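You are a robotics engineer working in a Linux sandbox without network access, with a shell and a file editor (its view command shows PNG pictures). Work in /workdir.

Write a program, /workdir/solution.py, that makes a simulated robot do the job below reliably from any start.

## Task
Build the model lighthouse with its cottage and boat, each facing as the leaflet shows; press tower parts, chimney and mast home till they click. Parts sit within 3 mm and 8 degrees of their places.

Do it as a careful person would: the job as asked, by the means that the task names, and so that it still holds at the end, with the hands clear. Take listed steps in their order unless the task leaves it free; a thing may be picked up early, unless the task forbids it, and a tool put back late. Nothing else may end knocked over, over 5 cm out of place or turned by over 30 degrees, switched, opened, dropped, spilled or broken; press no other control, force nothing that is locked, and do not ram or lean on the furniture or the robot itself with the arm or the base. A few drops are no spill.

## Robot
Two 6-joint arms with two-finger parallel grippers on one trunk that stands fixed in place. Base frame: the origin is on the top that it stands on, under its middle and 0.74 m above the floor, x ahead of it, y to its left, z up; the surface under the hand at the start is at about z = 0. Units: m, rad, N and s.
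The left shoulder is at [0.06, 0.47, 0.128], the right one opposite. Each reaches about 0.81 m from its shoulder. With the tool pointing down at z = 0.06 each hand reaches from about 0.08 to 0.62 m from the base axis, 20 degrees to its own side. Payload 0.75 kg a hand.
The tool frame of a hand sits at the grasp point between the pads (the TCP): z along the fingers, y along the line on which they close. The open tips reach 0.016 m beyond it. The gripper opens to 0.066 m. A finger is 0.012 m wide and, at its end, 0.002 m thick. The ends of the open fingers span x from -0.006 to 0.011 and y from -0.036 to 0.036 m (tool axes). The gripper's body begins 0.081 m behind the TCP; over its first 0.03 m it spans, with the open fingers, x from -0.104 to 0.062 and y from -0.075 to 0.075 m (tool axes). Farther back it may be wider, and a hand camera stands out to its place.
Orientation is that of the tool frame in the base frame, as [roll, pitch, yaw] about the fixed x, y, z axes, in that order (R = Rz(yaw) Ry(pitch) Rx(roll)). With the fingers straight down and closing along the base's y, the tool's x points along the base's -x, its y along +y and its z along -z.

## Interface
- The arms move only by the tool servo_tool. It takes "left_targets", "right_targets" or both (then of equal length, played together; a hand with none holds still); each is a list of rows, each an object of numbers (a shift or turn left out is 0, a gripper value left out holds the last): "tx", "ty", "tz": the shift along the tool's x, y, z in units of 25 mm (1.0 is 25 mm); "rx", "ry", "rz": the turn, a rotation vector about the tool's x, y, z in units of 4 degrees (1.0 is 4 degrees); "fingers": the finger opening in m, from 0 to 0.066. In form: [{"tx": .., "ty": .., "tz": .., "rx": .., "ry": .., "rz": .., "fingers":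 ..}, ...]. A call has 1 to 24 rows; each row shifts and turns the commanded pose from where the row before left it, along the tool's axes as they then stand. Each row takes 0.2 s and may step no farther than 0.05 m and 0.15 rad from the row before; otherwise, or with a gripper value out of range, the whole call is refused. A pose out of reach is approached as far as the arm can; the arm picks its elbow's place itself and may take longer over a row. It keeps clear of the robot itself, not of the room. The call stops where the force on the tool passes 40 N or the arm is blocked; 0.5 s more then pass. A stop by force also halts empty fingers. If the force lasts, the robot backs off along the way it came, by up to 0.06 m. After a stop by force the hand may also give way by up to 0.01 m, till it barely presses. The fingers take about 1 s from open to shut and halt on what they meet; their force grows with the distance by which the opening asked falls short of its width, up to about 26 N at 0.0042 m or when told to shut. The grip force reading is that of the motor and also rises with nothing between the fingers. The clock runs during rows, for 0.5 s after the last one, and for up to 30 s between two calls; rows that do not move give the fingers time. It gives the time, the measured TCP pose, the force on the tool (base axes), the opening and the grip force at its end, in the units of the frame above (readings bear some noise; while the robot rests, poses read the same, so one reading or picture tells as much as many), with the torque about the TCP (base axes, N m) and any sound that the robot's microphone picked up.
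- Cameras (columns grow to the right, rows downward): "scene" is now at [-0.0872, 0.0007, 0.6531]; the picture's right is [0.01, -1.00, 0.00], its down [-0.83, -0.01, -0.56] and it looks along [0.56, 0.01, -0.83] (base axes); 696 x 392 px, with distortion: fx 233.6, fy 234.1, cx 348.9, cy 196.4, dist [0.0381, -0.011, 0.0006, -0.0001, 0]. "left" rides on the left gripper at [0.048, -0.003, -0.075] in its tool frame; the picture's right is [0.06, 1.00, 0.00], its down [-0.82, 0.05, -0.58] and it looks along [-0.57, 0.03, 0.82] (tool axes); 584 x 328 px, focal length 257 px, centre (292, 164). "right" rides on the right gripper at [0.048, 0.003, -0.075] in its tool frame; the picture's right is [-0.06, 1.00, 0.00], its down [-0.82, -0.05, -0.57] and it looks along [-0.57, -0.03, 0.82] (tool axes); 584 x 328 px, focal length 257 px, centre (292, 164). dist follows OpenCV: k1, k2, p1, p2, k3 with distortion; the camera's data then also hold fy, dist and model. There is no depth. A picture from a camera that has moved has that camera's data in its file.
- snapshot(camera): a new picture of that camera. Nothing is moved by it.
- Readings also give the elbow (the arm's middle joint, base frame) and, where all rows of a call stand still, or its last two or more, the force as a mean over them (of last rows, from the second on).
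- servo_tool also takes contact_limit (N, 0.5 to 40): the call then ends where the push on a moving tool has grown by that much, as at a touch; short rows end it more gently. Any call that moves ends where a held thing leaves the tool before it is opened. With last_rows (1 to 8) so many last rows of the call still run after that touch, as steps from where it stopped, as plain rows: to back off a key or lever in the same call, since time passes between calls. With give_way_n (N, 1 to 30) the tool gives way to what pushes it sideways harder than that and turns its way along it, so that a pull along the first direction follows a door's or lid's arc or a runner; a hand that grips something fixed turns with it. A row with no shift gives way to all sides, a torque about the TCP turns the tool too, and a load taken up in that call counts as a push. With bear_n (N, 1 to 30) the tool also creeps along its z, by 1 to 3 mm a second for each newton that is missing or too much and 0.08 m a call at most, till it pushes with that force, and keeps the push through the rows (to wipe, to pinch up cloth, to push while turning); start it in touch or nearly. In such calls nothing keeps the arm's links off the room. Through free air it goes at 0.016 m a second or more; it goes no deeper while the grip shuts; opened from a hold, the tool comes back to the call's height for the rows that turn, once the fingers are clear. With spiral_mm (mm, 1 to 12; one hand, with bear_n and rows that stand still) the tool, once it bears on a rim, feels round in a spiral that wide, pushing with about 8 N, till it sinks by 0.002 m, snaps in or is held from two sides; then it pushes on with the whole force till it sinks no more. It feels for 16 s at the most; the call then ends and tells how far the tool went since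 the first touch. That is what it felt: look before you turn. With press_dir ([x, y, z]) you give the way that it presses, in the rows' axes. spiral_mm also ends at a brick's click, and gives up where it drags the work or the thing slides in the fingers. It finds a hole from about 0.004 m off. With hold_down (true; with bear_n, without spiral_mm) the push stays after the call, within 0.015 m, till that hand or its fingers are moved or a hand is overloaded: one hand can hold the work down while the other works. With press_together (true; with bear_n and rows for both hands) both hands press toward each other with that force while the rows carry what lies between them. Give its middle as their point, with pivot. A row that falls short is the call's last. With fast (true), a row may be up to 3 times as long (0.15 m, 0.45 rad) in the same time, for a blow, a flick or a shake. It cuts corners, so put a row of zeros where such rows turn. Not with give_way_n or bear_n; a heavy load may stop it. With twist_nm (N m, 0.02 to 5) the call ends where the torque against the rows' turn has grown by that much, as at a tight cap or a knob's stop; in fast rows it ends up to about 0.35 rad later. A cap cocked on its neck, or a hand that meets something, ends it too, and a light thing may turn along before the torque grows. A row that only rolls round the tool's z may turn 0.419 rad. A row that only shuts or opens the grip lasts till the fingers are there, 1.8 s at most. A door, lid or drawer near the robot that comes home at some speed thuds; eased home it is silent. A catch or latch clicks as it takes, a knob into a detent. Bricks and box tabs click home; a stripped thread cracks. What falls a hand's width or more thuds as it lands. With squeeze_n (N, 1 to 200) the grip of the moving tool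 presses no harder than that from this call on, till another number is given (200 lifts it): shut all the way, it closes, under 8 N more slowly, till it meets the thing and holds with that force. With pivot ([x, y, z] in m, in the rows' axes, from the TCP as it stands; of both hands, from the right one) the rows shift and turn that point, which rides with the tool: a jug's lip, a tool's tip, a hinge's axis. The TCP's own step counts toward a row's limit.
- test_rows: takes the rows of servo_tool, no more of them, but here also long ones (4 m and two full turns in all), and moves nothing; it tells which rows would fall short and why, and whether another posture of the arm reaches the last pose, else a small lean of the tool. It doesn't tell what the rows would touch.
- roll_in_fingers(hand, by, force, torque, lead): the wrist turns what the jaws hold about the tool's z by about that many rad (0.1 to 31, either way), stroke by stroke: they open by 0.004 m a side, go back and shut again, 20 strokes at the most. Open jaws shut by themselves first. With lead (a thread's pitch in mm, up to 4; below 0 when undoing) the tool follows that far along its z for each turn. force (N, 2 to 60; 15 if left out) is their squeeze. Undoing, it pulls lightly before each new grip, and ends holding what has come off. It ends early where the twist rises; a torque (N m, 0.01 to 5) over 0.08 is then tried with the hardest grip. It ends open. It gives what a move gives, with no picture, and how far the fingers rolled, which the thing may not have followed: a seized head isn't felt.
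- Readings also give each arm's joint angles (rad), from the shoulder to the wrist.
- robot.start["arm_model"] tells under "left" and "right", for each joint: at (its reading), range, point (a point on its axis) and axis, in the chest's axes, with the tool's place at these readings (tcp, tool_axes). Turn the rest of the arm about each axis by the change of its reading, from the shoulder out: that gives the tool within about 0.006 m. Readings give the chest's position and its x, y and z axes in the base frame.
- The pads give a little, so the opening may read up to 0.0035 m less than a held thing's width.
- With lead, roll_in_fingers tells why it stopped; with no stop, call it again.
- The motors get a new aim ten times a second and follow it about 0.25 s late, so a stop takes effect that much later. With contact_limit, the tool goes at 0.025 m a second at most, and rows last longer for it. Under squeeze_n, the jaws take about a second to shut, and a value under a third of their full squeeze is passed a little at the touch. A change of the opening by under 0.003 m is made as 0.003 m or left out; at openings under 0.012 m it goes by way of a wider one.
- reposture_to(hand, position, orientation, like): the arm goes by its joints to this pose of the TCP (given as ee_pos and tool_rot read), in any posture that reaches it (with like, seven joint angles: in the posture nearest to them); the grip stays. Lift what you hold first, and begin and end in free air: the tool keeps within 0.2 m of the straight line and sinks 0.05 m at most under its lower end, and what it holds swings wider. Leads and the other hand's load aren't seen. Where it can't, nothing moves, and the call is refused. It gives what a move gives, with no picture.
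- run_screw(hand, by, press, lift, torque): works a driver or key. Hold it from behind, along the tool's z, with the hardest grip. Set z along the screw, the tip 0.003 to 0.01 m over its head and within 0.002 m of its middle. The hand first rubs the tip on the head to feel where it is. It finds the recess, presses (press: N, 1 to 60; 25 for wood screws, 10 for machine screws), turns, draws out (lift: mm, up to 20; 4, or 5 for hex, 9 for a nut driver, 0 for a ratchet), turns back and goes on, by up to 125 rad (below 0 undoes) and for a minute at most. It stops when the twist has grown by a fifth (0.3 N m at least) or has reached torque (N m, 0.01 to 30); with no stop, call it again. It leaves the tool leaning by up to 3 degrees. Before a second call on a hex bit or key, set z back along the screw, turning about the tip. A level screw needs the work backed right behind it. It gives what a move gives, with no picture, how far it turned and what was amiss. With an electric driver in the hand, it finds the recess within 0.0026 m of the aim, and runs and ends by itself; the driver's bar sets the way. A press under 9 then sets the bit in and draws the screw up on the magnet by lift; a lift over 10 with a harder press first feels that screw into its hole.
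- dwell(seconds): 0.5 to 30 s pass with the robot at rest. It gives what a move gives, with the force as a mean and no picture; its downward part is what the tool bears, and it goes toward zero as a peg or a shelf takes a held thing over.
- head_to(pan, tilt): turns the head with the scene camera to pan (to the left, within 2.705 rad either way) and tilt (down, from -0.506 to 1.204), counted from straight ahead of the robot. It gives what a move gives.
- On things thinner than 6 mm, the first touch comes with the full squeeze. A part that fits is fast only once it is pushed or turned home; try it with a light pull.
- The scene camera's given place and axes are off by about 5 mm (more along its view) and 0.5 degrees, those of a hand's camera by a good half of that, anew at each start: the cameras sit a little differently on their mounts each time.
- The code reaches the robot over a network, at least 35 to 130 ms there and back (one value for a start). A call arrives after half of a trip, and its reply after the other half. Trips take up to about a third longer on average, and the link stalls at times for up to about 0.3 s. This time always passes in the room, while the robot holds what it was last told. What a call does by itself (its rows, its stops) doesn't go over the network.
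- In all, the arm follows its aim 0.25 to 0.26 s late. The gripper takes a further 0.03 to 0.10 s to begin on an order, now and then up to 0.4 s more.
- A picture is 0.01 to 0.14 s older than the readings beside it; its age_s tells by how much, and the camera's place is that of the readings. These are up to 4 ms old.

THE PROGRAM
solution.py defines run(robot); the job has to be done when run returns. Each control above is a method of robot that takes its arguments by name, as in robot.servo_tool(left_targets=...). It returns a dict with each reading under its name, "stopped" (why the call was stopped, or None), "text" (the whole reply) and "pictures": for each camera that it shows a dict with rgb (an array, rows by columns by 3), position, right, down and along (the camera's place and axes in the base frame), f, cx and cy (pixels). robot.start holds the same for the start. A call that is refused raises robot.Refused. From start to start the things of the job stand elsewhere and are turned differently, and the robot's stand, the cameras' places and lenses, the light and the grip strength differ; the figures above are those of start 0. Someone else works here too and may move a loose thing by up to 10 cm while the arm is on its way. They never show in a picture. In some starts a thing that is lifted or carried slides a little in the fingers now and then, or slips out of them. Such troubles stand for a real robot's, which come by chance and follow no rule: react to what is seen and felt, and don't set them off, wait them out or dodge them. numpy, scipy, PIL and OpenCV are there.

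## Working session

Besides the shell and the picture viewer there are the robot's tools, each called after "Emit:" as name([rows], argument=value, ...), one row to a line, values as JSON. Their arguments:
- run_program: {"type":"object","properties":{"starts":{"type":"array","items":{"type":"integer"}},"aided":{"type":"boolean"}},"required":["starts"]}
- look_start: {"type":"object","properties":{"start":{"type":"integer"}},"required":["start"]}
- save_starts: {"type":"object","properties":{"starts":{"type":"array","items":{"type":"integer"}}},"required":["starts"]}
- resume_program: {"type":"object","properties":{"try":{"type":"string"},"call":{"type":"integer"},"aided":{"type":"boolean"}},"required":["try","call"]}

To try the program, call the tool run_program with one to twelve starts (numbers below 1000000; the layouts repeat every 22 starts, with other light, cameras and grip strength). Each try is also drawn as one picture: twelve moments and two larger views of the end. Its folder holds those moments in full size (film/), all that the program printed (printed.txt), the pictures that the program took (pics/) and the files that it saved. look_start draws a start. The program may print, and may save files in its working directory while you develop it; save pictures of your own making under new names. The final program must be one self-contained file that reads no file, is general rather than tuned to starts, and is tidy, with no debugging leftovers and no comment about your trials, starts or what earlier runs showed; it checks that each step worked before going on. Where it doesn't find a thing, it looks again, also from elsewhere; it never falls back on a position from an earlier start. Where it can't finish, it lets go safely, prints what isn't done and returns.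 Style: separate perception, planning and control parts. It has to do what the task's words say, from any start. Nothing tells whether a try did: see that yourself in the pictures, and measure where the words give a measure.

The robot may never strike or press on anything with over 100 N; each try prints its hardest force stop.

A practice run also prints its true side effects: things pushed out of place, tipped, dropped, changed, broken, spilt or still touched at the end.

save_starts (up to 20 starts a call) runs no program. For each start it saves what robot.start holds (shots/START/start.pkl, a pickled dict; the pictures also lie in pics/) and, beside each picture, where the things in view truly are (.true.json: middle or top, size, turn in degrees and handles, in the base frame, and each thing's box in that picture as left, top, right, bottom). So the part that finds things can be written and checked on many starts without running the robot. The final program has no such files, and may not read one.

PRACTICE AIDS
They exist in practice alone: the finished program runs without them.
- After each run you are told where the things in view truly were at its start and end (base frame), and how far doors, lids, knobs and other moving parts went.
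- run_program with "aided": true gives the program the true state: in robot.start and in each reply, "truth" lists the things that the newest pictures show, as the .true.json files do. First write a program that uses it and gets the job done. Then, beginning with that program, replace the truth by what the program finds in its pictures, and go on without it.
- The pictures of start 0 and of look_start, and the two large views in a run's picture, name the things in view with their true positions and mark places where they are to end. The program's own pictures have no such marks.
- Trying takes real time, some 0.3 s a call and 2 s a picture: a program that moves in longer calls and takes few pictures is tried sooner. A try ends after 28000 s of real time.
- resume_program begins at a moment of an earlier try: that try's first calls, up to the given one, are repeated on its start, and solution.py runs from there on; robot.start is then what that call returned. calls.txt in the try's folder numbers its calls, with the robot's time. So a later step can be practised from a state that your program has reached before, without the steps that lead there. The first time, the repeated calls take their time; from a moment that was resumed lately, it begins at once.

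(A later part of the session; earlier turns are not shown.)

```bash
cd /workdir && cat src/55_world.py src/58_search.py src/60_room.py
```

```text
# ======================================================================================
# Perception: the world
# ======================================================================================

def reading(reply, side):
    return frame(reply[side + "_ee_pos"], Rotation.from_euler("xyz", reply[side + "_tool_rot"]).as_matrix())


def joints_in(reply, side):
    """The joint angles; the pose is read more finely than the joints are."""
    coarse, fine = np.delete(reply[side + "_joint angles"], 2), backward(side, reading(reply, side))
    return fine if np.abs(fine - coarse).max() < 0.03 else coarse


@dataclass(eq=False)
class Shot:
    """A hand camera's picture with the state of its arm."""
    view: View
    side: str
    joints: np.ndarray
    qualities: dict = field(default_factory=dict)

    def sight(self, target):
        return unit(target - self.view.pose[:3, 3])


class Ground:
    """A map of the table: how far each place is from its edge, and from clutter that lies on it."""

    CELL, CLUTTER_TOP = 0.005, 0.15

    def __init__(self):
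        self.low = WORKSPACE[0] - WORKSPACE[1] - 0.2
        self.shape = np.rint(2 * (WORKSPACE[1] + 0.2) / self.CELL).astype(int)
        self.inland, self.room = np.ones(self.shape), np.ones(self.shape)

    def survey(self, view, things, middle):
        """Maps the table that has these things on it and reaches to the middle."""
        places = np.pad(np.moveaxis(np.indices(self.shape), 0, -1) * self.CELL + self.low, ((0, 0), (0, 0), (0, 1)))
        pixels = view.pixels(places)
        seen = view.lookup(view.usable, pixels)
        known = seen & view.lookup(view.cover([apply(thing.placed(), thing.kind.mesh.hull) for thing in things], 2), pixels)
        tones = view.lookup(view.tones(), pixels) - PALETTE["table"][:3]
        bare = opened(seen & (norm(tones / (0.12, 0.16, 1)) < 1), 3)
        regions = cv2.connectedComponents((bare | known).astype("u1"))[1]
        low = view.lookup(view.cover([apply(thing.placed(), thing.kind.mesh.hull) for thing in things if thing.kind.mesh.high[2] < 0.02]), pixels)
        cells = np.argwhere((regions == regions[self.cells(middle[None])]) & (bare | low))
        table = cv2.fillConvexPoly(np.zeros(self.shape, "u1"), cv2.convexHull(cells[:, ::-1].astype("i4")), 1)
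        self.inland = cv2.distanceTransform(table, cv2.DIST_L2, 5) * self.CELL
        own = (np.min([norm(places - SHOULDER[side]) for side in SIDES], 0) < 0.24) | (places[..., 0] < 0.15)
        clutter = opened((self.inland > 0) & seen & ~bare & ~known & ~own, 13)
        self.room = np.minimum(cv2.distanceTransform((~clutter).astype("u1"), cv2.DIST_L2, 5) * self.CELL, 1)

    def cells(self, points):
        return tuple(np.clip(np.rint((points[:, :2] - self.low) / self.CELL).astype(int), 0, self.shape - 1).T)

    def distance(self, points):
        """How far points are from the table and the clutter on it."""
        return np.minimum(points[:, 2], np.hypot(self.room[self.cells(points)], np.maximum(points[:, 2] - self.CLUTTER_TOP, 0)))

    def firm(self, points, margin):
        return self.inland[self.cells(points)] > margin


def opened(mask, width):
    """The parts of a mask that are at least so many cells wide."""
    return cv2.morphologyEx(mask.astype("u1"), cv2.MORPH_OPEN, cv2.getStructuringElement(cv2.MORPH_ELLIPSE, (width, width))) > 0


class World:
    """What is known about the things on the table, the arms and their cameras."""

    def __init__(self, start):
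        self.belief, self.things, self.ground = Belief(), {}, Ground()
        self.tools = {side: Tool(self.belief, side, joints_in(start, side)) for side in SIDES}
        self.openings = {side: start[side + "_opening"] for side in SIDES}
        self.mounts = {side: inverse(reading(start, side)) @ View(start["pictures"][side]).pose for side in SIDES}
        self.cameras = {side: Node(self.belief, self.mounts[side], MOUNT_DOUBT, self.tools[side]) for side in SIDES}

    def put(self, name, kind, pose, covariance, beside=None):
        """Enters a thing, or gives a known one a fresh place. The covariance may be relative to another node."""
        if name not in self.things:
            self.things[name] = Thing(self.belief, name, kind, pose, covariance)
        thing = self.things[name]
        thing.pose, thing.parent, thing.lost = pose if beside is None else inverse(beside.placed()) @ pose, beside, False
        self.belief.reset(thing.slots, np.zeros((6, 6)))
        self.belief.attach(thing, None, covariance)
        return thing

    def loosen(self, thing, noise):
        """Allows for a thing having shifted by so much (base frame)."""
        self.belief.attach(thing, thing.parent, noise)

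    def present(self):
        return [thing for thing in self.things.values() if not thing.lost]

    def knows(self, name):
        return name in self.things and not self.things[name].lost

    def held(self, side):
        return [thing for thing in self.present() if thing.parent is self.tools[side]]

    def floor(self, points):
        """The height of the table or tray under points."""
        heights = np.zeros(len(points))
        for thing in self.present():
            if thing.kind.name == "tray":
                inside = np.abs(apply(inverse(thing.placed()), points)[:, :2]) < thing.kind.mesh.high[:2]
                heights[inside.all(1)] = TRAY_FLOOR * MM
        return heights

    def bodies(self, without=None):
        return [(thing.kind.mesh, thing.placed()) for thing in self.present() if thing is not without]

    def take(self, picture, side):
        """Makes a shot of a hand camera's picture, with the fingers masked."""
        view, tool = View(picture), self.tools[side]
        joints = backward(side, view.pose @ inverse(self.mounts[side]))
        if np.abs(joints - tool.joints).max() < 0.05:
            tool.note(joints)
        view.pose = self.cameras[side].placed()
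        view.usable &= ~view.cover([apply(tool.placed(), cloud) for cloud in finger_hulls(self.openings[side])], 2)
        return Shot(view, side, tool.joints)

    def views(self, shots):
        """The views of shots, placed by what is now known about the arms."""
        for shot in shots:
            shot.view.pose = self.tools[shot.side].at(shot.joints) @ self.cameras[shot.side].pose
        return [shot.view for shot in shots]

    def sight(self, shot, thing):
        """Fits a thing in a shot and learns from it. Gives the quality of the fit, or None if it is out of sight."""
        view, camera = shot.view, self.cameras[shot.side]
        view.pose = camera.placed()
        pose, matrix = self.belief.relative(thing, camera)
        bodies = [(thing.kind.mesh, pose)] + self.bodies(thing)
        outline = view.outline(bodies)
        if outline is None or len(outline.points) * outline.gap < 30 or outline.share < 0.2:
            return None
        prior = matrix @ self.belief.covariance @ matrix.T + view.bias(thing.kind.mesh, pose, outline)
        fit = register(view, bodies, prior, outline)
        if fit is None:
            return None
        step = difference(fit.pose, pose)
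        surprise = step @ np.linalg.solve(prior, step)
        colours = colour_match(view, [(thing.kind.mesh, fit.pose)] + bodies[1:])
        quality = fit.quality * min(colours / 0.45, 1) if surprise < 30 else 0.0
        if quality > GOOD_FIT:
            self.belief.absorb(matrix, prior, step, fit.information)
            view.pose = camera.placed()
        shot.qualities[thing.name] = quality
        return quality


MOUNT_DOUBT = spread(1.6 * MM, 0.25 * DEG)
GOOD_FIT = 0.4
# ======================================================================================
# Perception: finding things whose place isn't known
# ======================================================================================

@dataclass(eq=False)
class Guess:
    kind: Kind
    pose: np.ndarray
    score: float


def resting_doubt(kind, pose, shift, angle):
    """The covariance of a pose on level ground."""
    spins = kind.round and abs(pose[2, 2]) > 0.99
    return spread((shift, shift, 0.4 * MM), (0.15 * DEG, 0.15 * DEG, 0.1 * DEG if spins else angle))


def orientations(kind, rest, step):
    """A resting pose turned all round, with the piece's middle over the origin."""
    rest = shifted(rest, -apply(rest, kind.mesh.middle) * (1, 1, 0))
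    upright = abs(rest[2, 2]) > 0.99
    angles = [0] if kind.round and upright else np.arange(0, 360 / kind.fold if upright else 360, step)
    return frame(rotation=turn(2, np.array(angles) * DEG)) @ rest


def sampled(view, mask, seen, materials):
    """For points in a camera's frame: how much they look like the materials, and how much that counts."""
    index = np.clip(np.rint(view.project(seen)), 0, view.size - 1).astype(int)
    weight = mask[index[..., 1], index[..., 0]] / np.maximum(norm(seen), 0.2) ** 2
    return view.likeness()[materials, index[..., 1], index[..., 0]], weight


def paint_scores(views, masks, mesh, pose, places):
    """How well the colours agree with a body in this pose, shifted to each of the places."""
    points, normals, paint = mesh.scatter(60)
    points, normals = apply(pose, points), normals @ pose[:3, :3].T
    total, weight = np.zeros(len(places)), np.full(len(places), 8.0)
    for view, mask in zip(views, masks):
        seen = apply(inverse(view.pose), places)[:, None] + points @ view.pose[:3, :3]
        likeness, shown = sampled(view, mask, seen, paint)
        shown *= np.maximum(-(unit(seen) * (normals @ view.pose[:3, :3])).sum(-1), 0)
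        total += (shown * likeness).sum(1)
        weight += shown.sum(1)
    return total / weight


def blob_scores(views, masks, mesh, middles):
    """How much a small body's main colour shows at these points, and how much around them."""
    main = np.bincount(mesh.paint, mesh.areas).argmax()
    ring = turn(2, np.arange(6) * 60 * DEG)[:, 0] * (1.2 * mesh.radius + 3 * MM)
    totals, weights = np.zeros((2, len(middles))), np.ones((2, len(middles)))
    for view, mask in zip(views, masks):
        seen = apply(inverse(view.pose), middles)
        likeness, shown = sampled(view, mask, seen, main)
        totals[0] += likeness * shown
        weights[0] += shown
        some = np.flatnonzero(shown)
        likeness, shown = sampled(view, mask, seen[some, None] + ring, main)
        totals[1, some] += (likeness * shown).sum(1)
        weights[1, some] += shown.sum(1)
    return totals / weights


def colour_peaks(world, views, masks, kind, poses, allowed, count):
    """The places on the ground where the colours suit a piece best, each with the turns that suit them."""
    mesh, small = kind.mesh, kind.mesh.radius < 0.05
    places = ground_grid(np.clip(mesh.radius / 8, 2.5 * MM, 20 * MM))
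    places = places[allowed(places)]
    around = np.zeros(len(places))
    if small:
        places[:, 2] = world.floor(places)
        within, around = blob_scores(views, masks, mesh, places + apply(poses[0], mesh.middle))
        order = np.argsort(around - within)[:1200]
        order = order[within[order] - around[order] > 0.1]
        places, around = places[order], around[order]
    if not len(places):
        return []
    scores, peaks = np.array([paint_scores(views, masks, mesh, pose, places) for pose in poses]) - 0.7 * around, []
    while len(peaks) < count and scores.max() > 0.15:
        near = norm(places - places[scores.max(0).argmax()]) < 0.8 * mesh.radius + 5 * MM
        local = np.where(near, scores, 0)
        best = [index for index in np.argsort(-local.max(1))[:8 if small else None] if local[index].max() > 0.75 * local.max()]
        peaks.append([shifted(poses[index], places[local[index].argmax()]) for index in best])
        scores[:, near] = 0
    return peaks


def appraise(world, views, kind, poses, slack):
    """Fits a piece from rough poses at one place, and judges it by edges and colours in all views."""
    others, mesh = world.bodies(), kind.mesh
    outlines = [(view, view.outline([(mesh, poses[0])] + others)) for view in views]
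    weights = {view: outline.share ** 2 * np.sqrt(len(outline.points) * outline.gap)
               for view, outline in outlines if outline is not None and outline.share > 0.25}
    ranked = sorted(weights, key=weights.get, reverse=True)[:3]
    guesses = [Guess(kind, pose, 0.0) for pose in poses]
    for rank, view in enumerate(ranked):
        for guess in guesses:
            bodies = [(mesh, guess.pose)] + others
            outline = view.outline(bodies)
            doubt = resting_doubt(kind, guess.pose, *((slack, 3 * DEG) if rank else (slack + mesh.radius / 10, 9 * DEG)))
            fit = None if outline is None else register(view, bodies, doubt, outline)
            if fit is not None:
                merit = fit.quality * np.sqrt(colour_match(view, [(mesh, fit.pose)] + others))
                guess.score += merit * weights[view] / sum(weights[view] for view in ranked)
                guess.pose = guess.pose if rank else fit.pose
        guesses = sorted(guesses, key=lambda guess: -guess.score)[:3]
    return guesses[0]


def guess_places(world, views, kind, resting, allowed, count=3, slack=2 * MM):
    """The best few explanations of the views by a piece in one of these resting poses."""
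    known = [apply(thing.placed(), thing.kind.mesh.hull) for thing in world.present() if thing.kind.name != "tray"]
    masks = [view.usable & ~view.cover(known) for view in views]
    return [appraise(world, views, kind, poses, slack) for rest in resting
            for poses in colour_peaks(world, views, masks, kind, orientations(kind, rest, 20), allowed, count)]


def footprint(kind, pose):
    return cv2.convexHull(apply(pose, kind.mesh.hull)[:, :2].astype("f4") / MM)


def clashes(guess, thing):
    """Whether a guess takes up the ground that a known thing stands on."""
    if (guess.kind.name == "tray") != (thing.kind.name == "tray") and min(guess.kind.mesh.radius, thing.kind.mesh.radius) < 0.05:
        return False
    a, b = footprint(guess.kind, guess.pose), footprint(thing.kind, thing.placed())
    return cv2.intersectConvexConvex(a, b)[0] > 0.25 * min(cv2.contourArea(a), cv2.contourArea(b))
# ======================================================================================
# Planning: what is in the way
# ======================================================================================

FAR = 0.04    # wider gaps aren't told apart
LEEWAY = np.array([0.1, 0.07, 0.16, 0.2, 0.08, 0.2])    # plans keep so far from the limits of the joints

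# Balls that fill the links of an arm: x, y, z and radius
UPPER_BALLS = np.array([(0, 0, z, 28) for z in (100, 140, 180, 220, 255)] + [(0, 0, 290, 48), (60, 0, 300, 56)]) * MM
FORE_BALLS = np.array([(0, 0, 55, 45), (0, 0, 105, 34), (0, 0, 150, 34), (0, 0, 200, 38), (0, 0, 250, 38), (0, 0, 300, 42)]) * MM
HAND_BALLS = np.array([(0, 0, -165, 40), (0, 0, -130, 40), (-82, 0, -115, 32), (-50, 0, -122, 30)] + [
    (x, y * side, z, radius) for x, y, z, radius in ((46, 9, -90, 20), (0, 22, -105, 32), (0, 57, -98, 26))
    for side in (1, -1)]) * MM
FINGER_BALLS = np.array([(2.5 + x * side, y, z, radius) for side in (1, -1) for x, y, z, radius in (
    (5, 1, 15, 1), (5, 2, 9, 2.5), (5.5, 3.5, 0, 4), (6, 5.5, -12, 6), (7, 8, -27, 9), (8, 11, -45, 12), (8, 14, -65, 16))]) * MM


def hand_balls(opening):
    finger = FINGER_BALLS + (0, opening / 2, 0, 0)
    return np.vstack([HAND_BALLS, finger, finger * (1, -1, 1, 1)])


@lru_cache
def piece_balls(kind):
    points = kind.mesh.scatter(50)[0]
    return np.c_[points, np.full(len(points), 0.15 * kind.mesh.radius)]


def carried(pose, balls):
    centres = apply(pose, balls[:, :3])
    return np.concatenate([centres, np.broadcast_to(balls[:, 3:], centres.shape[:-1] + (1,))], -1)


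def arm_balls(tool, joints, hand):
    """The balls of an arm at these joint readings; hand are those that ride with the tool."""
    return np.concatenate([carried(link, balls) for link, balls in zip(tool.links_at(joints), (UPPER_BALLS, FORE_BALLS, hand))], -2)


def arm_solids(tool):
    upper, fore, hand = tool.links_at(tool.joints)
    return [block(70, 90, 0, 335, pose=upper), block(84, 100, -45, 340, radius=40, pose=fore),
            block(170, 150, -170, -70, (-20, 0), 40, hand), block(40, 100, -70, 18, pose=hand)]


class Room:
    """Everything that one arm has to keep clear of."""

    def __init__(self, world, without=(), arm=None):
        self.ground, self.groups = world.ground, []
        for thing in world.present():
            if thing not in without:
                self.add([(thing.placed() @ pose, half, radius) for pose, half, radius in thing.kind.solids])
        if arm is not None:
            self.add(arm_solids(world.tools[arm]))

    def add(self, solids):
        middles = np.array([pose[:3, 3] for pose, _, _ in solids])
        extents = np.array([np.abs(pose[:3, :3]) @ half for pose, half, _ in solids])
        self.groups.append(((middles - extents).min(0), (middles + extents).max(0),
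                            [(inverse(pose), half, radius) for pose, half, radius in solids]))

    def gaps(self, balls):
        """How far each ball is from the nearest obstacle."""
        points, radii = balls[..., :3].reshape(-1, 3), balls[..., 3].ravel()
        distances = np.minimum(self.ground.distance(points), FAR + radii)
        lows, highs = points.T - distances, points.T + distances
        for low, high, solids in self.groups:
            near = np.flatnonzero(((highs > low[:, None]) & (lows < high[:, None])).all(0))
            for to_solid, half, radius in solids if len(near) else ():
                outside = np.abs(apply(to_solid, points[near])) - half
                beside = norm(np.maximum(outside[:, :2] + radius, 0)) - radius
                distances[near] = np.minimum(distances[near], np.hypot(np.maximum(beside, 0), np.maximum(outside[:, 2], 0)))
        return (distances - radii).reshape(balls.shape[:-1])


def riding_balls(world, side):
    """The balls of a hand as it is now, and of what it holds."""
    held = [carried(thing.pose, piece_balls(thing.kind)) for thing in world.held(side)]
    return np.vstack([hand_balls(world.openings[side]), *held])


def shortfall(value, wanted, span):
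    return (np.maximum(wanted - value, 0) / span) ** 2


def strain(joints):
    """How awkward a posture is; infinite where it is too near the limits."""
    cost = (shortfall(joints[..., 2], 0.95, 0.3) + shortfall(joints[..., 4], 0.65, 0.25) + shortfall(-joints[..., 4], -1.7, 0.3)
            + 0.15 * joints[..., 3] ** 2 + 0.05 * joints[..., 5] ** 2)
    return np.where(((joints > LOWEST + LEEWAY) & (joints < HIGHEST - LEEWAY)).all(-1), cost, np.inf)


# ======================================================================================
# Planning: paths
# ======================================================================================

TRAVEL = np.array([0.5, 0.5, 0.4, 0.2, 0.2, 0.1])    # about so far the hand moves with each radian of a joint


def between(start, end, step=0.012):
    return np.linspace(start, end, int(np.abs(end - start) @ TRAVEL / step) + 2)


def plan_path(world, side, goal, margin=0.02):
    """Joint angles to go through to reach the goal. The margin is kept except close to both ends."""
    tool, room, hand = world.tools[side], Room(world, world.held(side), OTHER[side]), riding_balls(world, side)
    ends = arm_balls(tool, np.array([tool.joints, goal]), hand)
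    end_gaps = room.gaps(ends)

    def free(path):
        balls = arm_balls(tool, path, hand)
        needed = (end_gaps[:, None] + 0.25 * norm(balls[..., :3] - ends[:, None, :, :3])).min(0)
        return (room.gaps(balls) > np.minimum(needed, margin) - 2 * MM).all(1)

    if free(between(tool.joints, goal)).all():
        return [goal]
    random = np.random.default_rng(0)
    for scatter in (0.5, 1, 2):
        nodes = tool.joints + np.clip(random.uniform(-0.3, 1.3, (150, 1)), 0, 1) * (goal - tool.joints)
        nodes += scatter * random.random((150, 1)) * random.normal((0, -0.6, 0.2, 0, 0, 0), (0.25, 0.4, 0.5, 0.3, 0.4, 0.2), (150, 6))
        nodes = np.vstack([tool.joints, goal, nodes[within_range(nodes) & free(nodes)][:70]])
        lengths, checked = norm((nodes[:, None] - nodes) * TRAVEL) + 0.03, set()
        for _ in range(400):
            total, next_node = dijkstra(lengths, indices=1, return_predecessors=True)
            if np.isinf(total[0]):
                break
            route = [0]
            while route[-1] != 1:
                route.append(next_node[route[-1]])
            for a, b in zip(route, route[1:]):
                if (a, b) not in checked and not free(between(nodes[a], nodes[b])).all():
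                    lengths[a, b] = lengths[b, a] = np.inf
                    break
                checked.add((a, b))
            else:
                return list(nodes[route[1:]])
    if margin > 0.008:
        return plan_path(world, side, goal, margin / 2)
    raise Trouble(f"there is no free path for the {side} arm")


# ======================================================================================
# Planning: viewpoints
# ======================================================================================

CLEAR_RAY = np.array([-0.42, 0, 0.907])    # in the tool frame: along it the hand's camera looks out between open fingertips


def plan_view(world, sides, target, distance, merit, margin=0.025):
    """The arm and the joint angles for a look at a target; merit rates lines of sight. None if there is no way."""
    azimuths, leans = np.meshgrid(np.arange(0, 360, 15) * DEG, np.arange(-40, 56, 7.5) * DEG)
    rotations = np.tile(leaning(azimuths.ravel(), leans.ravel()), (3, 1, 1))
    scales = np.repeat([1, 1.25, 1.6], azimuths.size)
    sights = rotations @ CLEAR_RAY
    eyes = target - sights * (distance * scales)[:, None]
    best = (np.inf, None)
    for side in sides:
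        tool, room = world.tools[side], Room(world, world.held(side), OTHER[side] if world.held(OTHER[side]) else None)
        joints = tool.joints_for(frame(eyes - rotations @ world.mounts[side][:3, 3], rotations))
        cost = 0.3 * strain(joints) + 2 * (scales - 1) - merit(sights) + 0.5 * norm((joints - tool.joints) * TRAVEL)
        fit = np.flatnonzero(np.isfinite(cost))
        if len(fit):
            clear = room.gaps(arm_balls(tool, joints[fit], riding_balls(world, side))).min(1) > margin
            line = np.linspace(eyes[fit], target - sights[fit] * 0.06, 16, axis=1)
            hidden = room.gaps(np.pad(line, ((0, 0), (0, 0), (0, 1)), constant_values=0.008)).min(1) < 0
            cost = np.where(clear, cost[fit] + 3 * hidden, np.inf)
            if cost.min() < best[0]:
                best = (cost.min(), (side, joints[fit[cost.argmin()]]))
    return best[1]
```

```bash
cd /workdir && cat src/64_holds.py src/70_arm.py src/80_scout.py; cat dev/aid.py dev/x_spy.py dev/x4.py dev/replay.py dev/t16.py dev/t20.py dev/t21.py
```

```text
# ======================================================================================
# Planning: grasps and regrasps
# ======================================================================================

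STIFFNESS = np.array([50, 370, 330, 12, 44, 12])    # of the joints, in N m / rad
PAD = np.array([2.5, 0, 16]) * MM                   # the middle of the fingers' ends in the tool frame
STEEPEST = 62 * DEG
REGRASP = 4                                         # the cost of one more move


@lru_cache
def grasps(kind):
    """The tool's poses in a piece's frame with which it can be held, and the widths that the fingers meet."""
    poses, widths = [], []
    for azimuth, width, contact, bite in kind.grips:
        rotations = leaning(azimuth * DEG, np.arange(-180, 180, 5) * DEG)
        poses.append(frame(np.array(contact) * MM - rotations @ (PAD - UP * bite * MM), rotations))
        widths += [width * MM] * len(rotations)
    return np.concatenate(poses), np.array(widths)


def opening_for(width):
    return min(width + 0.016, WIDE_OPEN)


def approach(kind, tool, fitting):
    """The shifts from a tool's pose at a piece to the station just over it, and to the one clear of it."""
    over = UP * (kind.rise + 12) * MM if fitting else UP * 0.02
    return over, over + (-0.04 * tool[..., :3, 2] if fitting else 0.045 * UP + 0 * tool[..., :3, 2])


def yielding(side, joints, force):
    """How far the joints give under a force that the fingertips exert."""
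    matrix = jacobian(side, joints)
    torque = np.cross(forward(side, joints)[..., :3, :3] @ (PAD / 2), force)
    return ((matrix[..., :3, :] * force[:, None]).sum(-2) + (matrix[..., 3:, :] * torque[..., None]).sum(-2)) / STIFFNESS


@dataclass
class Move:
    """One arm takes a piece from where it is and puts it elsewhere."""
    side: str
    grasp: np.ndarray       # the tool in the piece's frame
    width: float
    source: np.ndarray      # the poses of the piece; a round one is turned about its axis to suit the grasp
    target: np.ndarray
    final: bool             # the target is its seat


class Station:
    """A place where a piece can stand, with the cost of holding it there by each arm and grasp."""

    def __init__(self, world, thing, pose, fitting=False):
        self.world, self.thing, self.fitting, self.checked = world, thing, fitting, False
        self.poses = spun(thing.kind, pose)
        held = grasps(thing.kind)[0]
        upward = self.poses[:, 2, :3] @ held[:, :3, :3]
        self.grasp, self.spin = np.nonzero((upward[..., 2] < -np.cos(STEEPEST)) & (np.abs(upward[..., 1]) < 0.14))
        self.tools = self.poses[self.spin] @ held[self.grasp]
        self.shifts = [0 * UP, *approach(thing.kind, self.tools, fitting)]
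        self.joints = {side: np.array([world.tools[side].joints_for(shifted(self.tools, shift)) for shift in self.shifts])
                       for side in SIDES}
        self.costs = {side: self.posture_costs(side) for side in SIDES}

    def posture_costs(self, side):
        joints = self.joints[side]
        lean = np.arctan2(-self.tools[:, 2, 0], -self.tools[:, 2, 2])
        cost = strain(joints).max(0) + np.where(np.ptp(joints, axis=0).max(1) < 0.9, 0, np.inf)
        cost += ((lean - 22 * DEG) / ((30 if self.fitting else 50) * DEG)) ** 2
        if self.fitting and self.thing.kind.clicks:
            cost += (norm(yielding(side, joints[0], -20 * UP)) / 0.1) ** 2
        return np.where(np.isfinite(cost), cost, np.inf)

    def check(self):
        """Adds the cost of coming close to other things."""
        kind, widths = self.thing.kind, grasps(self.thing.kind)[1][self.grasp]
        for side in SIDES:
            room = Room(self.world, without=[self.thing])
            for width in np.unique(widths):
                some = np.flatnonzero(np.isfinite(self.costs[side]) & (widths == width))
                joints = self.joints[side][:, some]
                hand = np.vstack([hand_balls(opening_for(width)), hand_balls(width)[len(HAND_BALLS):]])
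                balls = arm_balls(self.world.tools[side], np.r_[joints, [joints[1:].mean(0)]], hand)
                gaps = room.gaps(balls).min(0)
                wanted = 3 * MM + 0.35 * balls[0, ..., 3]
                load = room.gaps(carried(shifted(self.poses[self.spin[some]], self.shifts[2][some]), piece_balls(kind))).min(1)
                self.costs[side][some] += np.where((gaps.min(1) > 0) & (load > 0), shortfall(gaps, wanted, wanted).sum(1)
                                                   + shortfall(load, 0.015, 0.015), np.inf)
        self.checked = True

    def table(self):
        """The least cost for each arm and grasp."""
        table = np.full((2, len(grasps(self.thing.kind)[0])), np.inf)
        for row, side in zip(table, SIDES):
            np.minimum.at(row, self.grasp, self.costs[side])
        return table.ravel()

    def pose_for(self, side, grasp):
        return self.poses[self.spin[np.where(self.grasp == grasp, self.costs[side], np.inf).argmin()]]


def spun(kind, pose):
    """The poses of a piece that differ from this one only by its symmetry, as far as they suit a level grip."""
    if not kind.round:
        return pose @ frame(rotation=turn(2, np.arange(kind.fold) * 2 * np.pi / kind.fold))
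    if abs(pose[2, 2]) > 0.97:
        return pose @ frame(rotation=turn(2, np.arange(0, 360, 10) * DEG))
    return pose @ frame(rotation=turn(2, np.arctan2(pose[2, 1], pose[2, 0]) + np.array([0, np.pi])))


def free_spots(world, thing):
    """Level places on the table and the trays where a piece can be put down with room around it."""
    (x, y), (depth, width) = WORKSPACE
    places = np.mgrid[x - depth:x + depth:0.01, y - width:y + width:0.01, 0:1].reshape(3, -1).T
    radius = thing.kind.mesh.radius
    places = places[world.ground.firm(places, radius + 0.03)]
    places[:, 2] = world.floor(places)
    room = Room(world, without=[thing])
    ring = np.c_[turn(2, np.arange(12) * 30 * DEG)[:, 0] * (radius + 0.008), np.full(12, MM)]
    around = carried(frame(places + 0.008 * UP), np.r_[ring, ring * (0.5, 0.5, 1, 1)])
    places = places[room.gaps(around).min(1) > 0.006]
    space = room.gaps(np.c_[places + 0.04 * UP, np.zeros(len(places))]) - radius
    spots = []
    for place in places[np.argsort(-space, kind="stable")][:(space > 0.003).sum()]:
        if not spots or norm(np.array(spots) - place).min() > 0.045:
            spots.append(place)
    return spots


def cheapest_chain(stations):
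    """The stations and holds (arm and grasp) of the cheapest way from the first station to the second."""
    tables = np.array([station.table() for station in stations])
    while True:
        to_go = np.where(np.arange(len(stations)) == 1, 0, np.inf)
        for _ in range(4):
            onward = (tables + to_go[:, None]).min(0)
            to_go = np.minimum(to_go, REGRASP + (tables + onward).min(1))
        if np.isinf(to_go[0]):
            return np.inf, []
        chain, index = [], 0
        while index != 1:
            hold = (tables[index] + onward).argmin()
            index = (tables[:, hold] + to_go).argmin()
            chain.append((hold, index))
        unchecked = [index for index in [0] + [index for _, index in chain] if not stations[index].checked]
        if not unchecked:
            return to_go[0], chain
        for index in unchecked:
            stations[index].check()
            tables[index] = stations[index].table()


def plan_moves(world, thing, seat):
    """The moves that bring a piece to its seat, by way of other places if one grasp can't do it well."""
    kind = thing.kind
    stations = [Station(world, thing, thing.placed()), Station(world, thing, seat, fitting=True)]
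    cost, chain = cheapest_chain(stations)
    if cost > 2 * REGRASP + min(stations[0].table()) + min(stations[1].table()) + 1 or not chain:
        resting = rests(kind)[:1] if thing.placed()[2, 2] > 0.9 else rests(kind)
        stations += [Station(world, thing, shifted(pose, spot)) for spot in free_spots(world, thing)
                     for rest in resting for pose in orientations(kind, rest, 30)]
        cost, chain = cheapest_chain(stations)
    if not chain:
        raise Trouble(f"no arm can bring the {thing.name} to its place")
    moves, (held, widths), source = [], grasps(kind), stations[0]
    for hold, index in chain:
        side, grasp = SIDES[hold // len(held)], hold % len(held)
        moves.append(Move(side, held[grasp], widths[grasp], source.pose_for(side, grasp),
                          stations[index].pose_for(side, grasp), index == 1))
        source = stations[index]
    return moves
# ======================================================================================
# Control: one arm
# ======================================================================================

ROW_SHIFT, ROW_TURN = 0.025, 4 * DEG
LAG_RISING = np.array([3, -8, 0, 8, 7, 8]) * 0.001    # by so much the command leads a joint whose angle grows
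LAG_FALLING = np.array([-3, -31, -12, -8, -7, -8]) * 0.001


class Arm:
    """Moves one soft arm, keeping track of the pose that it has been told to take."""

    def __init__(self, robot, world, side):
        self.robot, self.world, self.side, self.tool = robot, world, side, world.tools[side]
        self.command, self.synced = reading(robot.start, side), False
        self.aim = self.tool.joints    # where the joints are meant to be
        self.reply = robot.start

    def digest(self, reply):
        for side in SIDES:
            self.world.tools[side].note(joints_in(reply, side))
            self.world.openings[side] = reply[side + "_opening"]
        self.reply = reply
        if reply["stopped"]:
            self.command, self.synced, self.aim = reading(reply, self.side), False, self.tool.joints
            raise Trouble(reply["stopped"])

    def send(self, commands, fingers=None):
        """Plays commanded joint angles as rows."""
        poses = forward(self.side, np.array(commands))
        for first in range(0, len(poses), 24):
            rows, last = [], self.command
            for pose in poses[first:first + 24]:
                step = difference(inverse(last) @ pose, np.eye(4)) / np.repeat([ROW_SHIFT, ROW_TURN], 3)
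                rows.append(dict(zip(("tx", "ty", "tz", "rx", "ry", "rz"), step.tolist())))
                last = pose
            if fingers is not None:
                rows[0]["fingers"] = float(np.clip(fingers, 0, WIDE_OPEN))
            reply = self.robot.servo_tool(**{self.side + "_targets": rows})
            self.command = last
            self.digest(reply)

    def sync(self, command):
        """Sets the command outright by the robot's own joint move, as rows only ever add to it."""
        pose = forward(self.side, command)
        try:
            reply = self.robot.reposture_to(hand=self.side, position=pose[:3, 3].tolist(), like=np.insert(command, 2, 0).tolist(),
                                            orientation=Rotation.from_matrix(pose[:3, :3]).as_euler("xyz").tolist())
        except self.robot.Refused:
            return
        self.command, self.synced = pose, True
        self.digest(reply)

    def commanded(self):
        joints = backward(self.side, self.command)
        return joints if np.abs(joints - self.tool.joints).max() < 0.6 else self.tool.joints

    def sweep(self, start, end, pace, eased=False):
        """Commands along the straight line between two sets of joint angles, at most a pace apart."""
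        if not np.isfinite(end).all():
            raise Trouble(f"the {self.side} arm can't reach so far")
        count = 1
        while True:
            shares = np.linspace(0, 1, count + 1)
            line = start + (end - start) * (shares - eased * np.sin(2 * np.pi * shares) / 9)[:, None]
            poses = forward(self.side, line)
            steps = np.array([difference(after, before) for before, after in zip(poses, poses[1:])])
            excess = max(norm(steps[:, :3]).max() / pace, norm(steps[:, 3:]).max() / min(6 * pace, 0.14))
            if excess <= 1:
                return list(line[1:])
            count = max(count + 1, int(count * excess))

    def follow(self, path, pace=0.04):
        """Moves through sets of joint angles, leading each joint by what its friction will hold back."""
        commands, start = [self.commanded()], self.tool.joints
        for end in path:
            lag = np.where(np.abs(end - start) < 0.002, commands[-1] - start, np.where(end > start, LAG_RISING, LAG_FALLING))
            commands += self.sweep(commands[-1], start + lag, 0.03)
            commands += self.sweep(start + lag, end + lag, pace, eased=True)
            start = end
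        self.aim = start
        self.send(commands[1:])

    def travel(self, goal):
        """Goes to these joint angles round whatever is in the way."""
        if not np.isfinite(goal).all():
            raise Trouble(f"the {self.side} arm can't reach so far")
        self.follow(plan_path(self.world, self.side, goal))
        self.sync(self.commanded())

    def creep(self, aim, upright=True):
        """A short step that also makes up for most of the error left by the last; its upright part may be left alone."""
        error = self.aim - self.tool.joints
        if not upright:
            matrix = jacobian(self.side, self.tool.joints)
            error = error - np.linalg.solve(matrix, np.r_[UP, 0, 0, 0]) * (matrix[2] @ error)
        commands = self.sweep(self.commanded(), self.commanded() + aim - self.aim + 0.6 * error, 0.005)
        self.aim = aim
        self.send(commands)

    def error(self):
        """How far the fingertips are from where they are meant to be."""
        return apply(self.tool.placed(), PAD / 2) - apply(self.tool.at(self.aim), PAD / 2)

    def grip(self, opening):
        self.send([self.commanded()] * 2, fingers=opening)

    def shoot(self):
        return self.world.take(self.robot.snapshot(camera=self.side)["pictures"][self.side], self.side)
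# ======================================================================================
# Control: looking around
# ======================================================================================

HEAD_POSES = ((0, 0.9), (0.3, 0.75), (-0.3, 0.75), (0, 1.15), (0, 0.55))    # pan and tilt
PARKED = np.array([0.0, -0.25, 1.55, 0, 1.3, 0])


def oblique_and_new(earlier, slant=40 * DEG):
    """Rates lines of sight: best are those at a slant and well apart from the earlier ones."""
    def merit(sights):
        apart = np.arccos(np.clip(sights @ np.reshape(earlier, (-1, 3)).T, -1, 1)).min(1, initial=1.2)
        return 3 * apart - ((np.arccos(-sights[:, 2]) - slant) / (18 * DEG)) ** 2
    return merit


class Scout:
    """Takes the cameras where they are needed, and keeps the world up to date."""

    def __init__(self, robot, world, arms):
        self.robot, self.world, self.arms = robot, world, arms

    def park(self, side):
        if np.abs(self.arms[side].tool.joints - PARKED).max() > 0.15:
            self.arms[side].travel(PARKED)

    def call(self, side):
        """Gives an arm the table to itself."""
        if not self.world.held(OTHER[side]):
            self.park(OTHER[side])
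        return self.arms[side]

    def overview(self, pan, tilt):
        self.robot.head_to(pan=pan, tilt=tilt)
        return View(self.robot.snapshot(camera="scene")["pictures"]["scene"])

    def spot(self, view, kind, names, allowed):
        """Looks for large things of one kind in a picture of the whole table."""
        world = self.world
        guesses = guess_places(world, [view], kind, [np.eye(4)], allowed, len(names) + 1)
        for guess in sorted(guesses, key=lambda guess: -guess.score):
            wanted = [name for name in names if not world.knows(name)]
            if wanted and guess.score > 0.38 and not any(clashes(guess, thing) for thing in world.present()):
                world.put(wanted[0], kind, guess.pose, resting_doubt(kind, guess.pose, 10 * MM, 1.5 * DEG))
        return all(map(world.knows, names))

    def survey_table(self):
        """Finds the leaflet's stand, gets the arms out of the picture, and finds the island, the trays and any clutter."""
        world = self.world
        for pose in HEAD_POSES:
            if self.spot(self.overview(*pose), KINDS["leaflet"], ["leaflet"], lambda places: places[:, 0] < 0.45):
                break
        for side in SIDES:
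            self.arms[side].sync(world.tools[side].joints + (LAG_RISING + LAG_FALLING) / 2)
            self.park(side)
        for pose in HEAD_POSES:
            view = self.overview(*pose)
            if not world.knows("island") and not self.spot(view, KINDS["island"], ["island"], in_workspace):
                continue
            complete = self.spot(view, KINDS["tray"], ["first tray", "second tray"], lambda places: world.ground.firm(places, 0.05))
            world.ground.survey(view, world.present(), world.things["island"].placed()[:3, 3])
            if complete:
                return
        if not world.knows("island"):
            raise Trouble("the island isn't to be seen")

    def look(self, arm, things):
        shot = arm.shoot()
        for thing in things:
            self.world.sight(shot, thing)
        return shot

    def visit(self, sides, target, distance, earlier=(), slant=40 * DEG):
        """Takes a hand's camera to a new view of a target; gives the arm, or None."""
        plan = plan_view(self.world, sides, target, distance, oblique_and_new([shot.sight(target) for shot in earlier], slant))
        if plan is None:
            return None
        arm = self.call(plan[0])
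        if not self.world.held(arm.side) and self.world.openings[arm.side] < WIDE_OPEN - 0.004:
            arm.grip(WIDE_OPEN)
        arm.travel(plan[1])
        return arm

    def survey_kit(self):
        """Looks at the island and the trays with both hands, which also shows where the hands truly are."""
        world, shots = self.world, []
        for side in SIDES:
            fixtures = [thing for thing in world.present() if thing.kind.name in ("island", "tray")]
            for thing in fixtures:
                if thing.kind.name == "island" or thing.placed()[1, 3] * SHOULDER[side][1] > 0:
                    earlier = []
                    for _ in range(2):
                        arm = self.visit([side], thing.placed()[:3, 3], 0.16 + 0.85 * thing.kind.mesh.radius, earlier, 35 * DEG)
                        if arm is not None:
                            earlier.append(self.look(arm, [thing] + [other for other in fixtures if other is not thing]))
                    shots += earlier
        return shots
np.set_printoptions(suppress=True, precision=3, linewidth=190)
TRUE={'model island':'island','tower foot':'foot','wide red tower ring':'wide red ring','wide white tower ring':'wide white ring','narrow red tower ring':'narrow red ring','narrow white tower ring':'narrow white ring',
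 'tower gallery':'gallery','model beacon':'beacon','lantern glass':'glass','lantern dome':'dome','model cottage':'cottage','cottage roof':'roof','model chimney':'chimney','model fishing boat':'boat','wheelhouse':'wheelhouse','model mast':'mast',
 'first lighthouse tray':'right tray','second lighthouse tray':'left tray','lighthouse leaflet':'leaflet'}
def true_pose(t):
    c=np.array(t['centre'])
    if t['tilt']>45:
        R=turn(2,t['yaw']*DEG)@turn(0,np.pi/2); return frame(c-R[:,2]*t['size'][2]/2,R)
    return frame([c[0],c[1],t['foot_top_z'][0]],turn(2,t['yaw']*DEG))
def draw(view,bodies,ks=None,s=2,crop=None,rot=True,gamma=.8):
    im=cv2.resize((255*(view.image[...,::-1]/255)**gamma).clip(0,255).astype('u1'),None,fx=s,fy=s,interpolation=cv2.INTER_CUBIC)
    for k in (range(len(bodies)) if ks is None else ks):
        o=view.outline([bodies[k]]+bodies[:k]+bodies[k+1:],250)
        if o is None: continue
        for p in (view.pixels(apply(bodies[k][1],o.points))+.5)*s-.5: cv2.circle(im,(int(round(p[0]*4)),int(round(p[1]*4))),3,(0,255,0),-1,cv2.LINE_AA,2)
    if crop is not None:
        x0,y0,w,h=crop; x0=int(np.clip(x0,0,view.size[0]-w)); y0=int(np.clip(y0,0,view.size[1]-h)); im=im[int(y0*s):int(y0*s)+int(h*s),int(x0*s):int(x0*s)+int(w*s)]
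    return np.ascontiguousarray(im[::-1,::-1] if rot else im)
def sheet(ims,c,name='/workdir/pics/a.png'):
    H=max(i.shape[0] for i in ims);W=max(i.shape[1] for i in ims)
    ims=[np.pad(i,((0,H-i.shape[0]),(0,W-i.shape[1]),(0,0))) for i in ims]
    while len(ims)%c: ims.append(ims[0]*0)
    cv2.imwrite(name,np.vstack([np.hstack(ims[i:i+c]) for i in range(0,len(ims),c)]))
def label(im,text):
    for k,t in enumerate(text.split('\n')): cv2.putText(im,t,(4,16+16*k),0,.5,(0,0,0),3,cv2.LINE_AA); cv2.putText(im,t,(4,16+16*k),0,.5,(0,255,255),1,cv2.LINE_AA)
    return im
def six(d): return '[%s | %s]'%(' '.join('%.1f'%v for v in d[:3]/MM),' '.join('%.1f'%v for v in d[3:]/DEG))
exec(open('/workdir/dev/aid.py').read())
import pickle,time
np.set_printoptions(suppress=True, precision=3, linewidth=190)
class Spy:
    """logs every call"""
    def __init__(s,robot):
        s.robot,s.start,s.Refused,s.truth,s.n,s.log=robot,robot.start,robot.Refused,{},0,[]
        s.see(robot.start)
    def see(s,r):
        for t in r.get('truth') or []:
            if t['name'] in TRUE: s.truth[TRUE[t['name']]]=t
    def __getattr__(s,name):
        def call(**kw):
            try: r=getattr(s.robot,name)(**kw)
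            except s.Refused as e: print('REFUSED',s.n,name,e); s.log.append((name,kw,None)); raise
            s.n+=1; s.see(r); s.log.append((name,kw,r)); return r
        return call
    def save(s): pickle.dump((s.start,s.log),open('log.pkl','wb'))
def run(robot):
    robot=Spy(robot); t=time.time()
    try:
        w=World(robot.start); A={s:Arm(robot,w,s) for s in SIDES}; S=Scout(robot,w,A)
        S.survey_table(); print({k:(v.pose[:2,3].round(3).tolist(),round(np.degrees(heading(v.pose)))) for k,v in w.things.items()},robot.n,round(time.time()-t))
        shots=S.survey_kit()
        print([{k[:3]:round(v,2) for k,v in s.qualities.items()} for s in shots])
        print('island error',six(difference(w.things['island'].placed(),true_pose(robot.truth['island']))),robot.n,round(time.time()-t),robot.log[-2][2]['time'])
    finally: robot.save()
from lib import *
exec(open('/workdir/dev/x_spy.py').read())
class Replay:
    """plays a log back to the same code (calls must come in the same order)"""
    class Refused(Exception): pass
    def __init__(s,run):
        s.start,s.log=pickle.load(open(glob.glob(f'/workdir/runs/{run}/log.pkl')[0],'rb')); s.i=0
    def __getattr__(s,name):
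        def call(**kw):
            if s.i>=len(s.log): raise EOFError
            n,_,r=s.log[s.i]; assert n==name,(s.i,n,name); s.i+=1
            if r is None: raise s.Refused()
            return r
        return call
def surveyed(run):
    """world and shots after the survey, rebuilt from a log whatever the order of its calls"""
    R=Replay(run); w=World(R.start); scenes=[]; shots=[]; T={TRUE[t['name']]:t for r in [R.start]+[r for _,_,r in R.log if r] for t in r.get('truth') or [] if t['name'] in TRUE}
    S=Scout(None,w,None)
    for n,kw,r in R.log:
        if r is None: continue
        if n!='snapshot':
            for s in SIDES: w.tools[s].note(joints_in(r,s)); w.openings[s]=r[s+'_opening']
        elif kw['camera']=='scene':
            v=View(r['pictures']['scene']); scenes.append(v)
            if not w.knows('leaflet'): S.spot(v,KINDS['leaflet'],['leaflet'],lambda p:p[:,0]<.45); continue
            if not w.knows('island'): S.spot(v,KINDS['island'],['island'],in_workspace)
            S.spot(v,KINDS['tray'],['first tray','second tray'],lambda p:w.ground.firm(p,.05)); w.ground.survey(v,w.present(),w.things['island'].placed()[:3,3])
        else:
            sh=w.take(r['pictures'][kw['camera']],kw['camera']); shots.append(sh)
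            for t in w.present():
                if t.kind.name in('island','tray'): w.sight(sh,t)
    return w,shots,scenes,T
def ground_picture(w,v):
    g=w.ground; P=np.pad(np.moveaxis(np.indices(g.shape),0,-1)*g.CELL+g.low,((0,0),(0,0),(0,1))); im=v.colours(v.pixels(P))[...,::-1].astype('u1').copy()
    im[(g.inland>0)&(g.inland<.008)]=(0,255,0); im[(g.room>0)&(g.room<.008)]=(0,0,255)
    for t in w.present():
        c=cv2.convexHull(np.array(g.cells(apply(t.placed(),t.kind.mesh.hull))).T[:,::-1].astype('i4')); cv2.polylines(im,[c],True,(255,255,0))
    return np.ascontiguousarray(im[::-1,::-1])
if __name__=='__main__':
    w,shots,scenes,T=surveyed(sys.argv[1])
    sheet([draw(s.view,w.bodies(),s=1) for s in shots]+[cv2.resize(ground_picture(w,scenes[-1]),None,fx=1.43,fy=1.43)],3)
def cached(run):
    f=f'/tmp/sv_{run}.pkl'
    if not os.path.exists(f):
        d=surveyed(run)
        for v in [s.view for s in d[1]]+d[2]: v.maps={}
        pickle.dump(d,open(f,'wb'))
    d=pickle.load(open(f,'rb'))
    for t in d[0].things.values(): t.kind=KINDS[t.kind.name]
    return d
RUNS=[os.path.basename(r) for r in sorted(glob.glob('/workdir/runs/01[678]_*'),key=lambda r:int(r.split('start')[1]))]
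from pal import *
def seat_of(w,kind): return w.things[kind.on].placed()@frame(np.array(kind.seat)*MM)
def lean_of(T): return np.degrees(np.arctan2(-T[2,0],-T[2,2]))
for n in map(int,sys.argv[1:]):
    s,T=load(n); w=seeded(s,T); g=w.ground
    X,Y=np.mgrid[:g.shape[0],:g.shape[1]]*g.CELL+g.low[:,None,None]; g.inland=np.minimum(.72-X,.6-abs(Y)); g.room=np.maximum(np.hypot(X-.33,Y+.62)-.13,0)
    print('layout',n,w.things['island'].pose[:2,3],round(np.degrees(heading(w.things['island'].pose))),'missing',[k for k in list(KINDS)[:-3]+['leaflet','right tray','left tray'] if k not in T])
    out=[]
    for k in PARTS:
        seat=seat_of(w,k)
        if k.name in T:
            t=time.time()
            try:
                M=plan_moves(w,w.things[k.name],seat); m=M[-1]; q=w.tools[m.side].joints_for(m.target@m.grasp)
                out.append('%s %s%d e%.2f r%.1f%s'%(k.name[:4]+k.name[-8:-5]*(' ' in k.name),''.join(m.side[0].upper() for m in M),round(lean_of(m.target@m.grasp)),q[2],q[3],' %.0fs'%(time.time()-t) if time.time()-t>1 else ''))
            except Trouble as e: out.append(k.name+' FAIL')
        w.put(k.name,k,seat,spread(MM,DEG))
    print('   ',' | '.join(out))
from replay import *
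ims=[]
for run in [r for r in RUNS if r.split('start')[1] in sys.argv[1:]]:
    w,shots,scenes,T=cached(run); views=w.views(shots); off=w.things['island'].placed()@inverse(true_pose(T['island']))
    out=[]; t0=time.time()
    for k in PARTS:
        t=time.time(); rs=rests(k)[:1] if k.name!='chimney' else [r for r in rests(k) if abs(r[2,2])<.5]
        G=sorted(guess_places(w,views,k,rs,lambda p:w.ground.firm(p,0),3,slack=3*MM),key=lambda g:-g.score)
        P=off@true_pose(T[k.name]); d=[norm(apply(g.pose,k.mesh.middle)-apply(P,k.mesh.middle)) for g in G]
        good=[g for g,x in zip(G,d) if x<.012]; bad=[g.score for g,x in zip(G,d) if x>=.012]
        out.append('%s %s/%.2f'%(k.name[:4]+k.name[-8:-5]*(' ' in k.name),('%.2f'%good[0].score+('' if k.round else '(%d)'%np.degrees(wrap(heading(good[0].pose)-heading(P))))) if good else '--',max(bad,default=0)))
    print(run[4:],'%.0fs'%(time.time()-t0),' '.join(out),flush=True)
from replay import *
ims=[]
for a in sys.argv[1:]:
    n,k=a.split(':'); run=[r for r in RUNS if r.split('start')[1]==n][0]
    w,shots,scenes,T=cached(run); v=w.views(shots)[int(k)]; L=v.likeness().astype('f4')
    ims+=[draw(v,[],s=.9,gamma=1)]
    m=np.stack([L[MATERIALS.index(x)] for x in('glass','white','black')],-1)*v.usable[...,None]*255
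    ims+=[label(cv2.resize(m.astype('u1')[::-1,::-1],None,fx=.9,fy=.9),a+' B glass G white R black')]
    B=[(KINDS[n].mesh,w.things['island'].placed()@inverse(true_pose(T['island']))@true_pose(T[n])) for n in('foot','wide white ring','narrow white ring','glass','gallery','cottage')]
    for b,n in zip(B,('foot','ww','nw','glass','gall','cott')):
        px,paint,_=interior(v,[b])
        if len(px)>20: print(a,n,np.median(v.lookup(v.tones(),px[paint==np.bincount(paint).argmax()]),0).round(2),round(colour_match(v,[b]),2),end=' | ')
    print()
sheet(ims,4)
```

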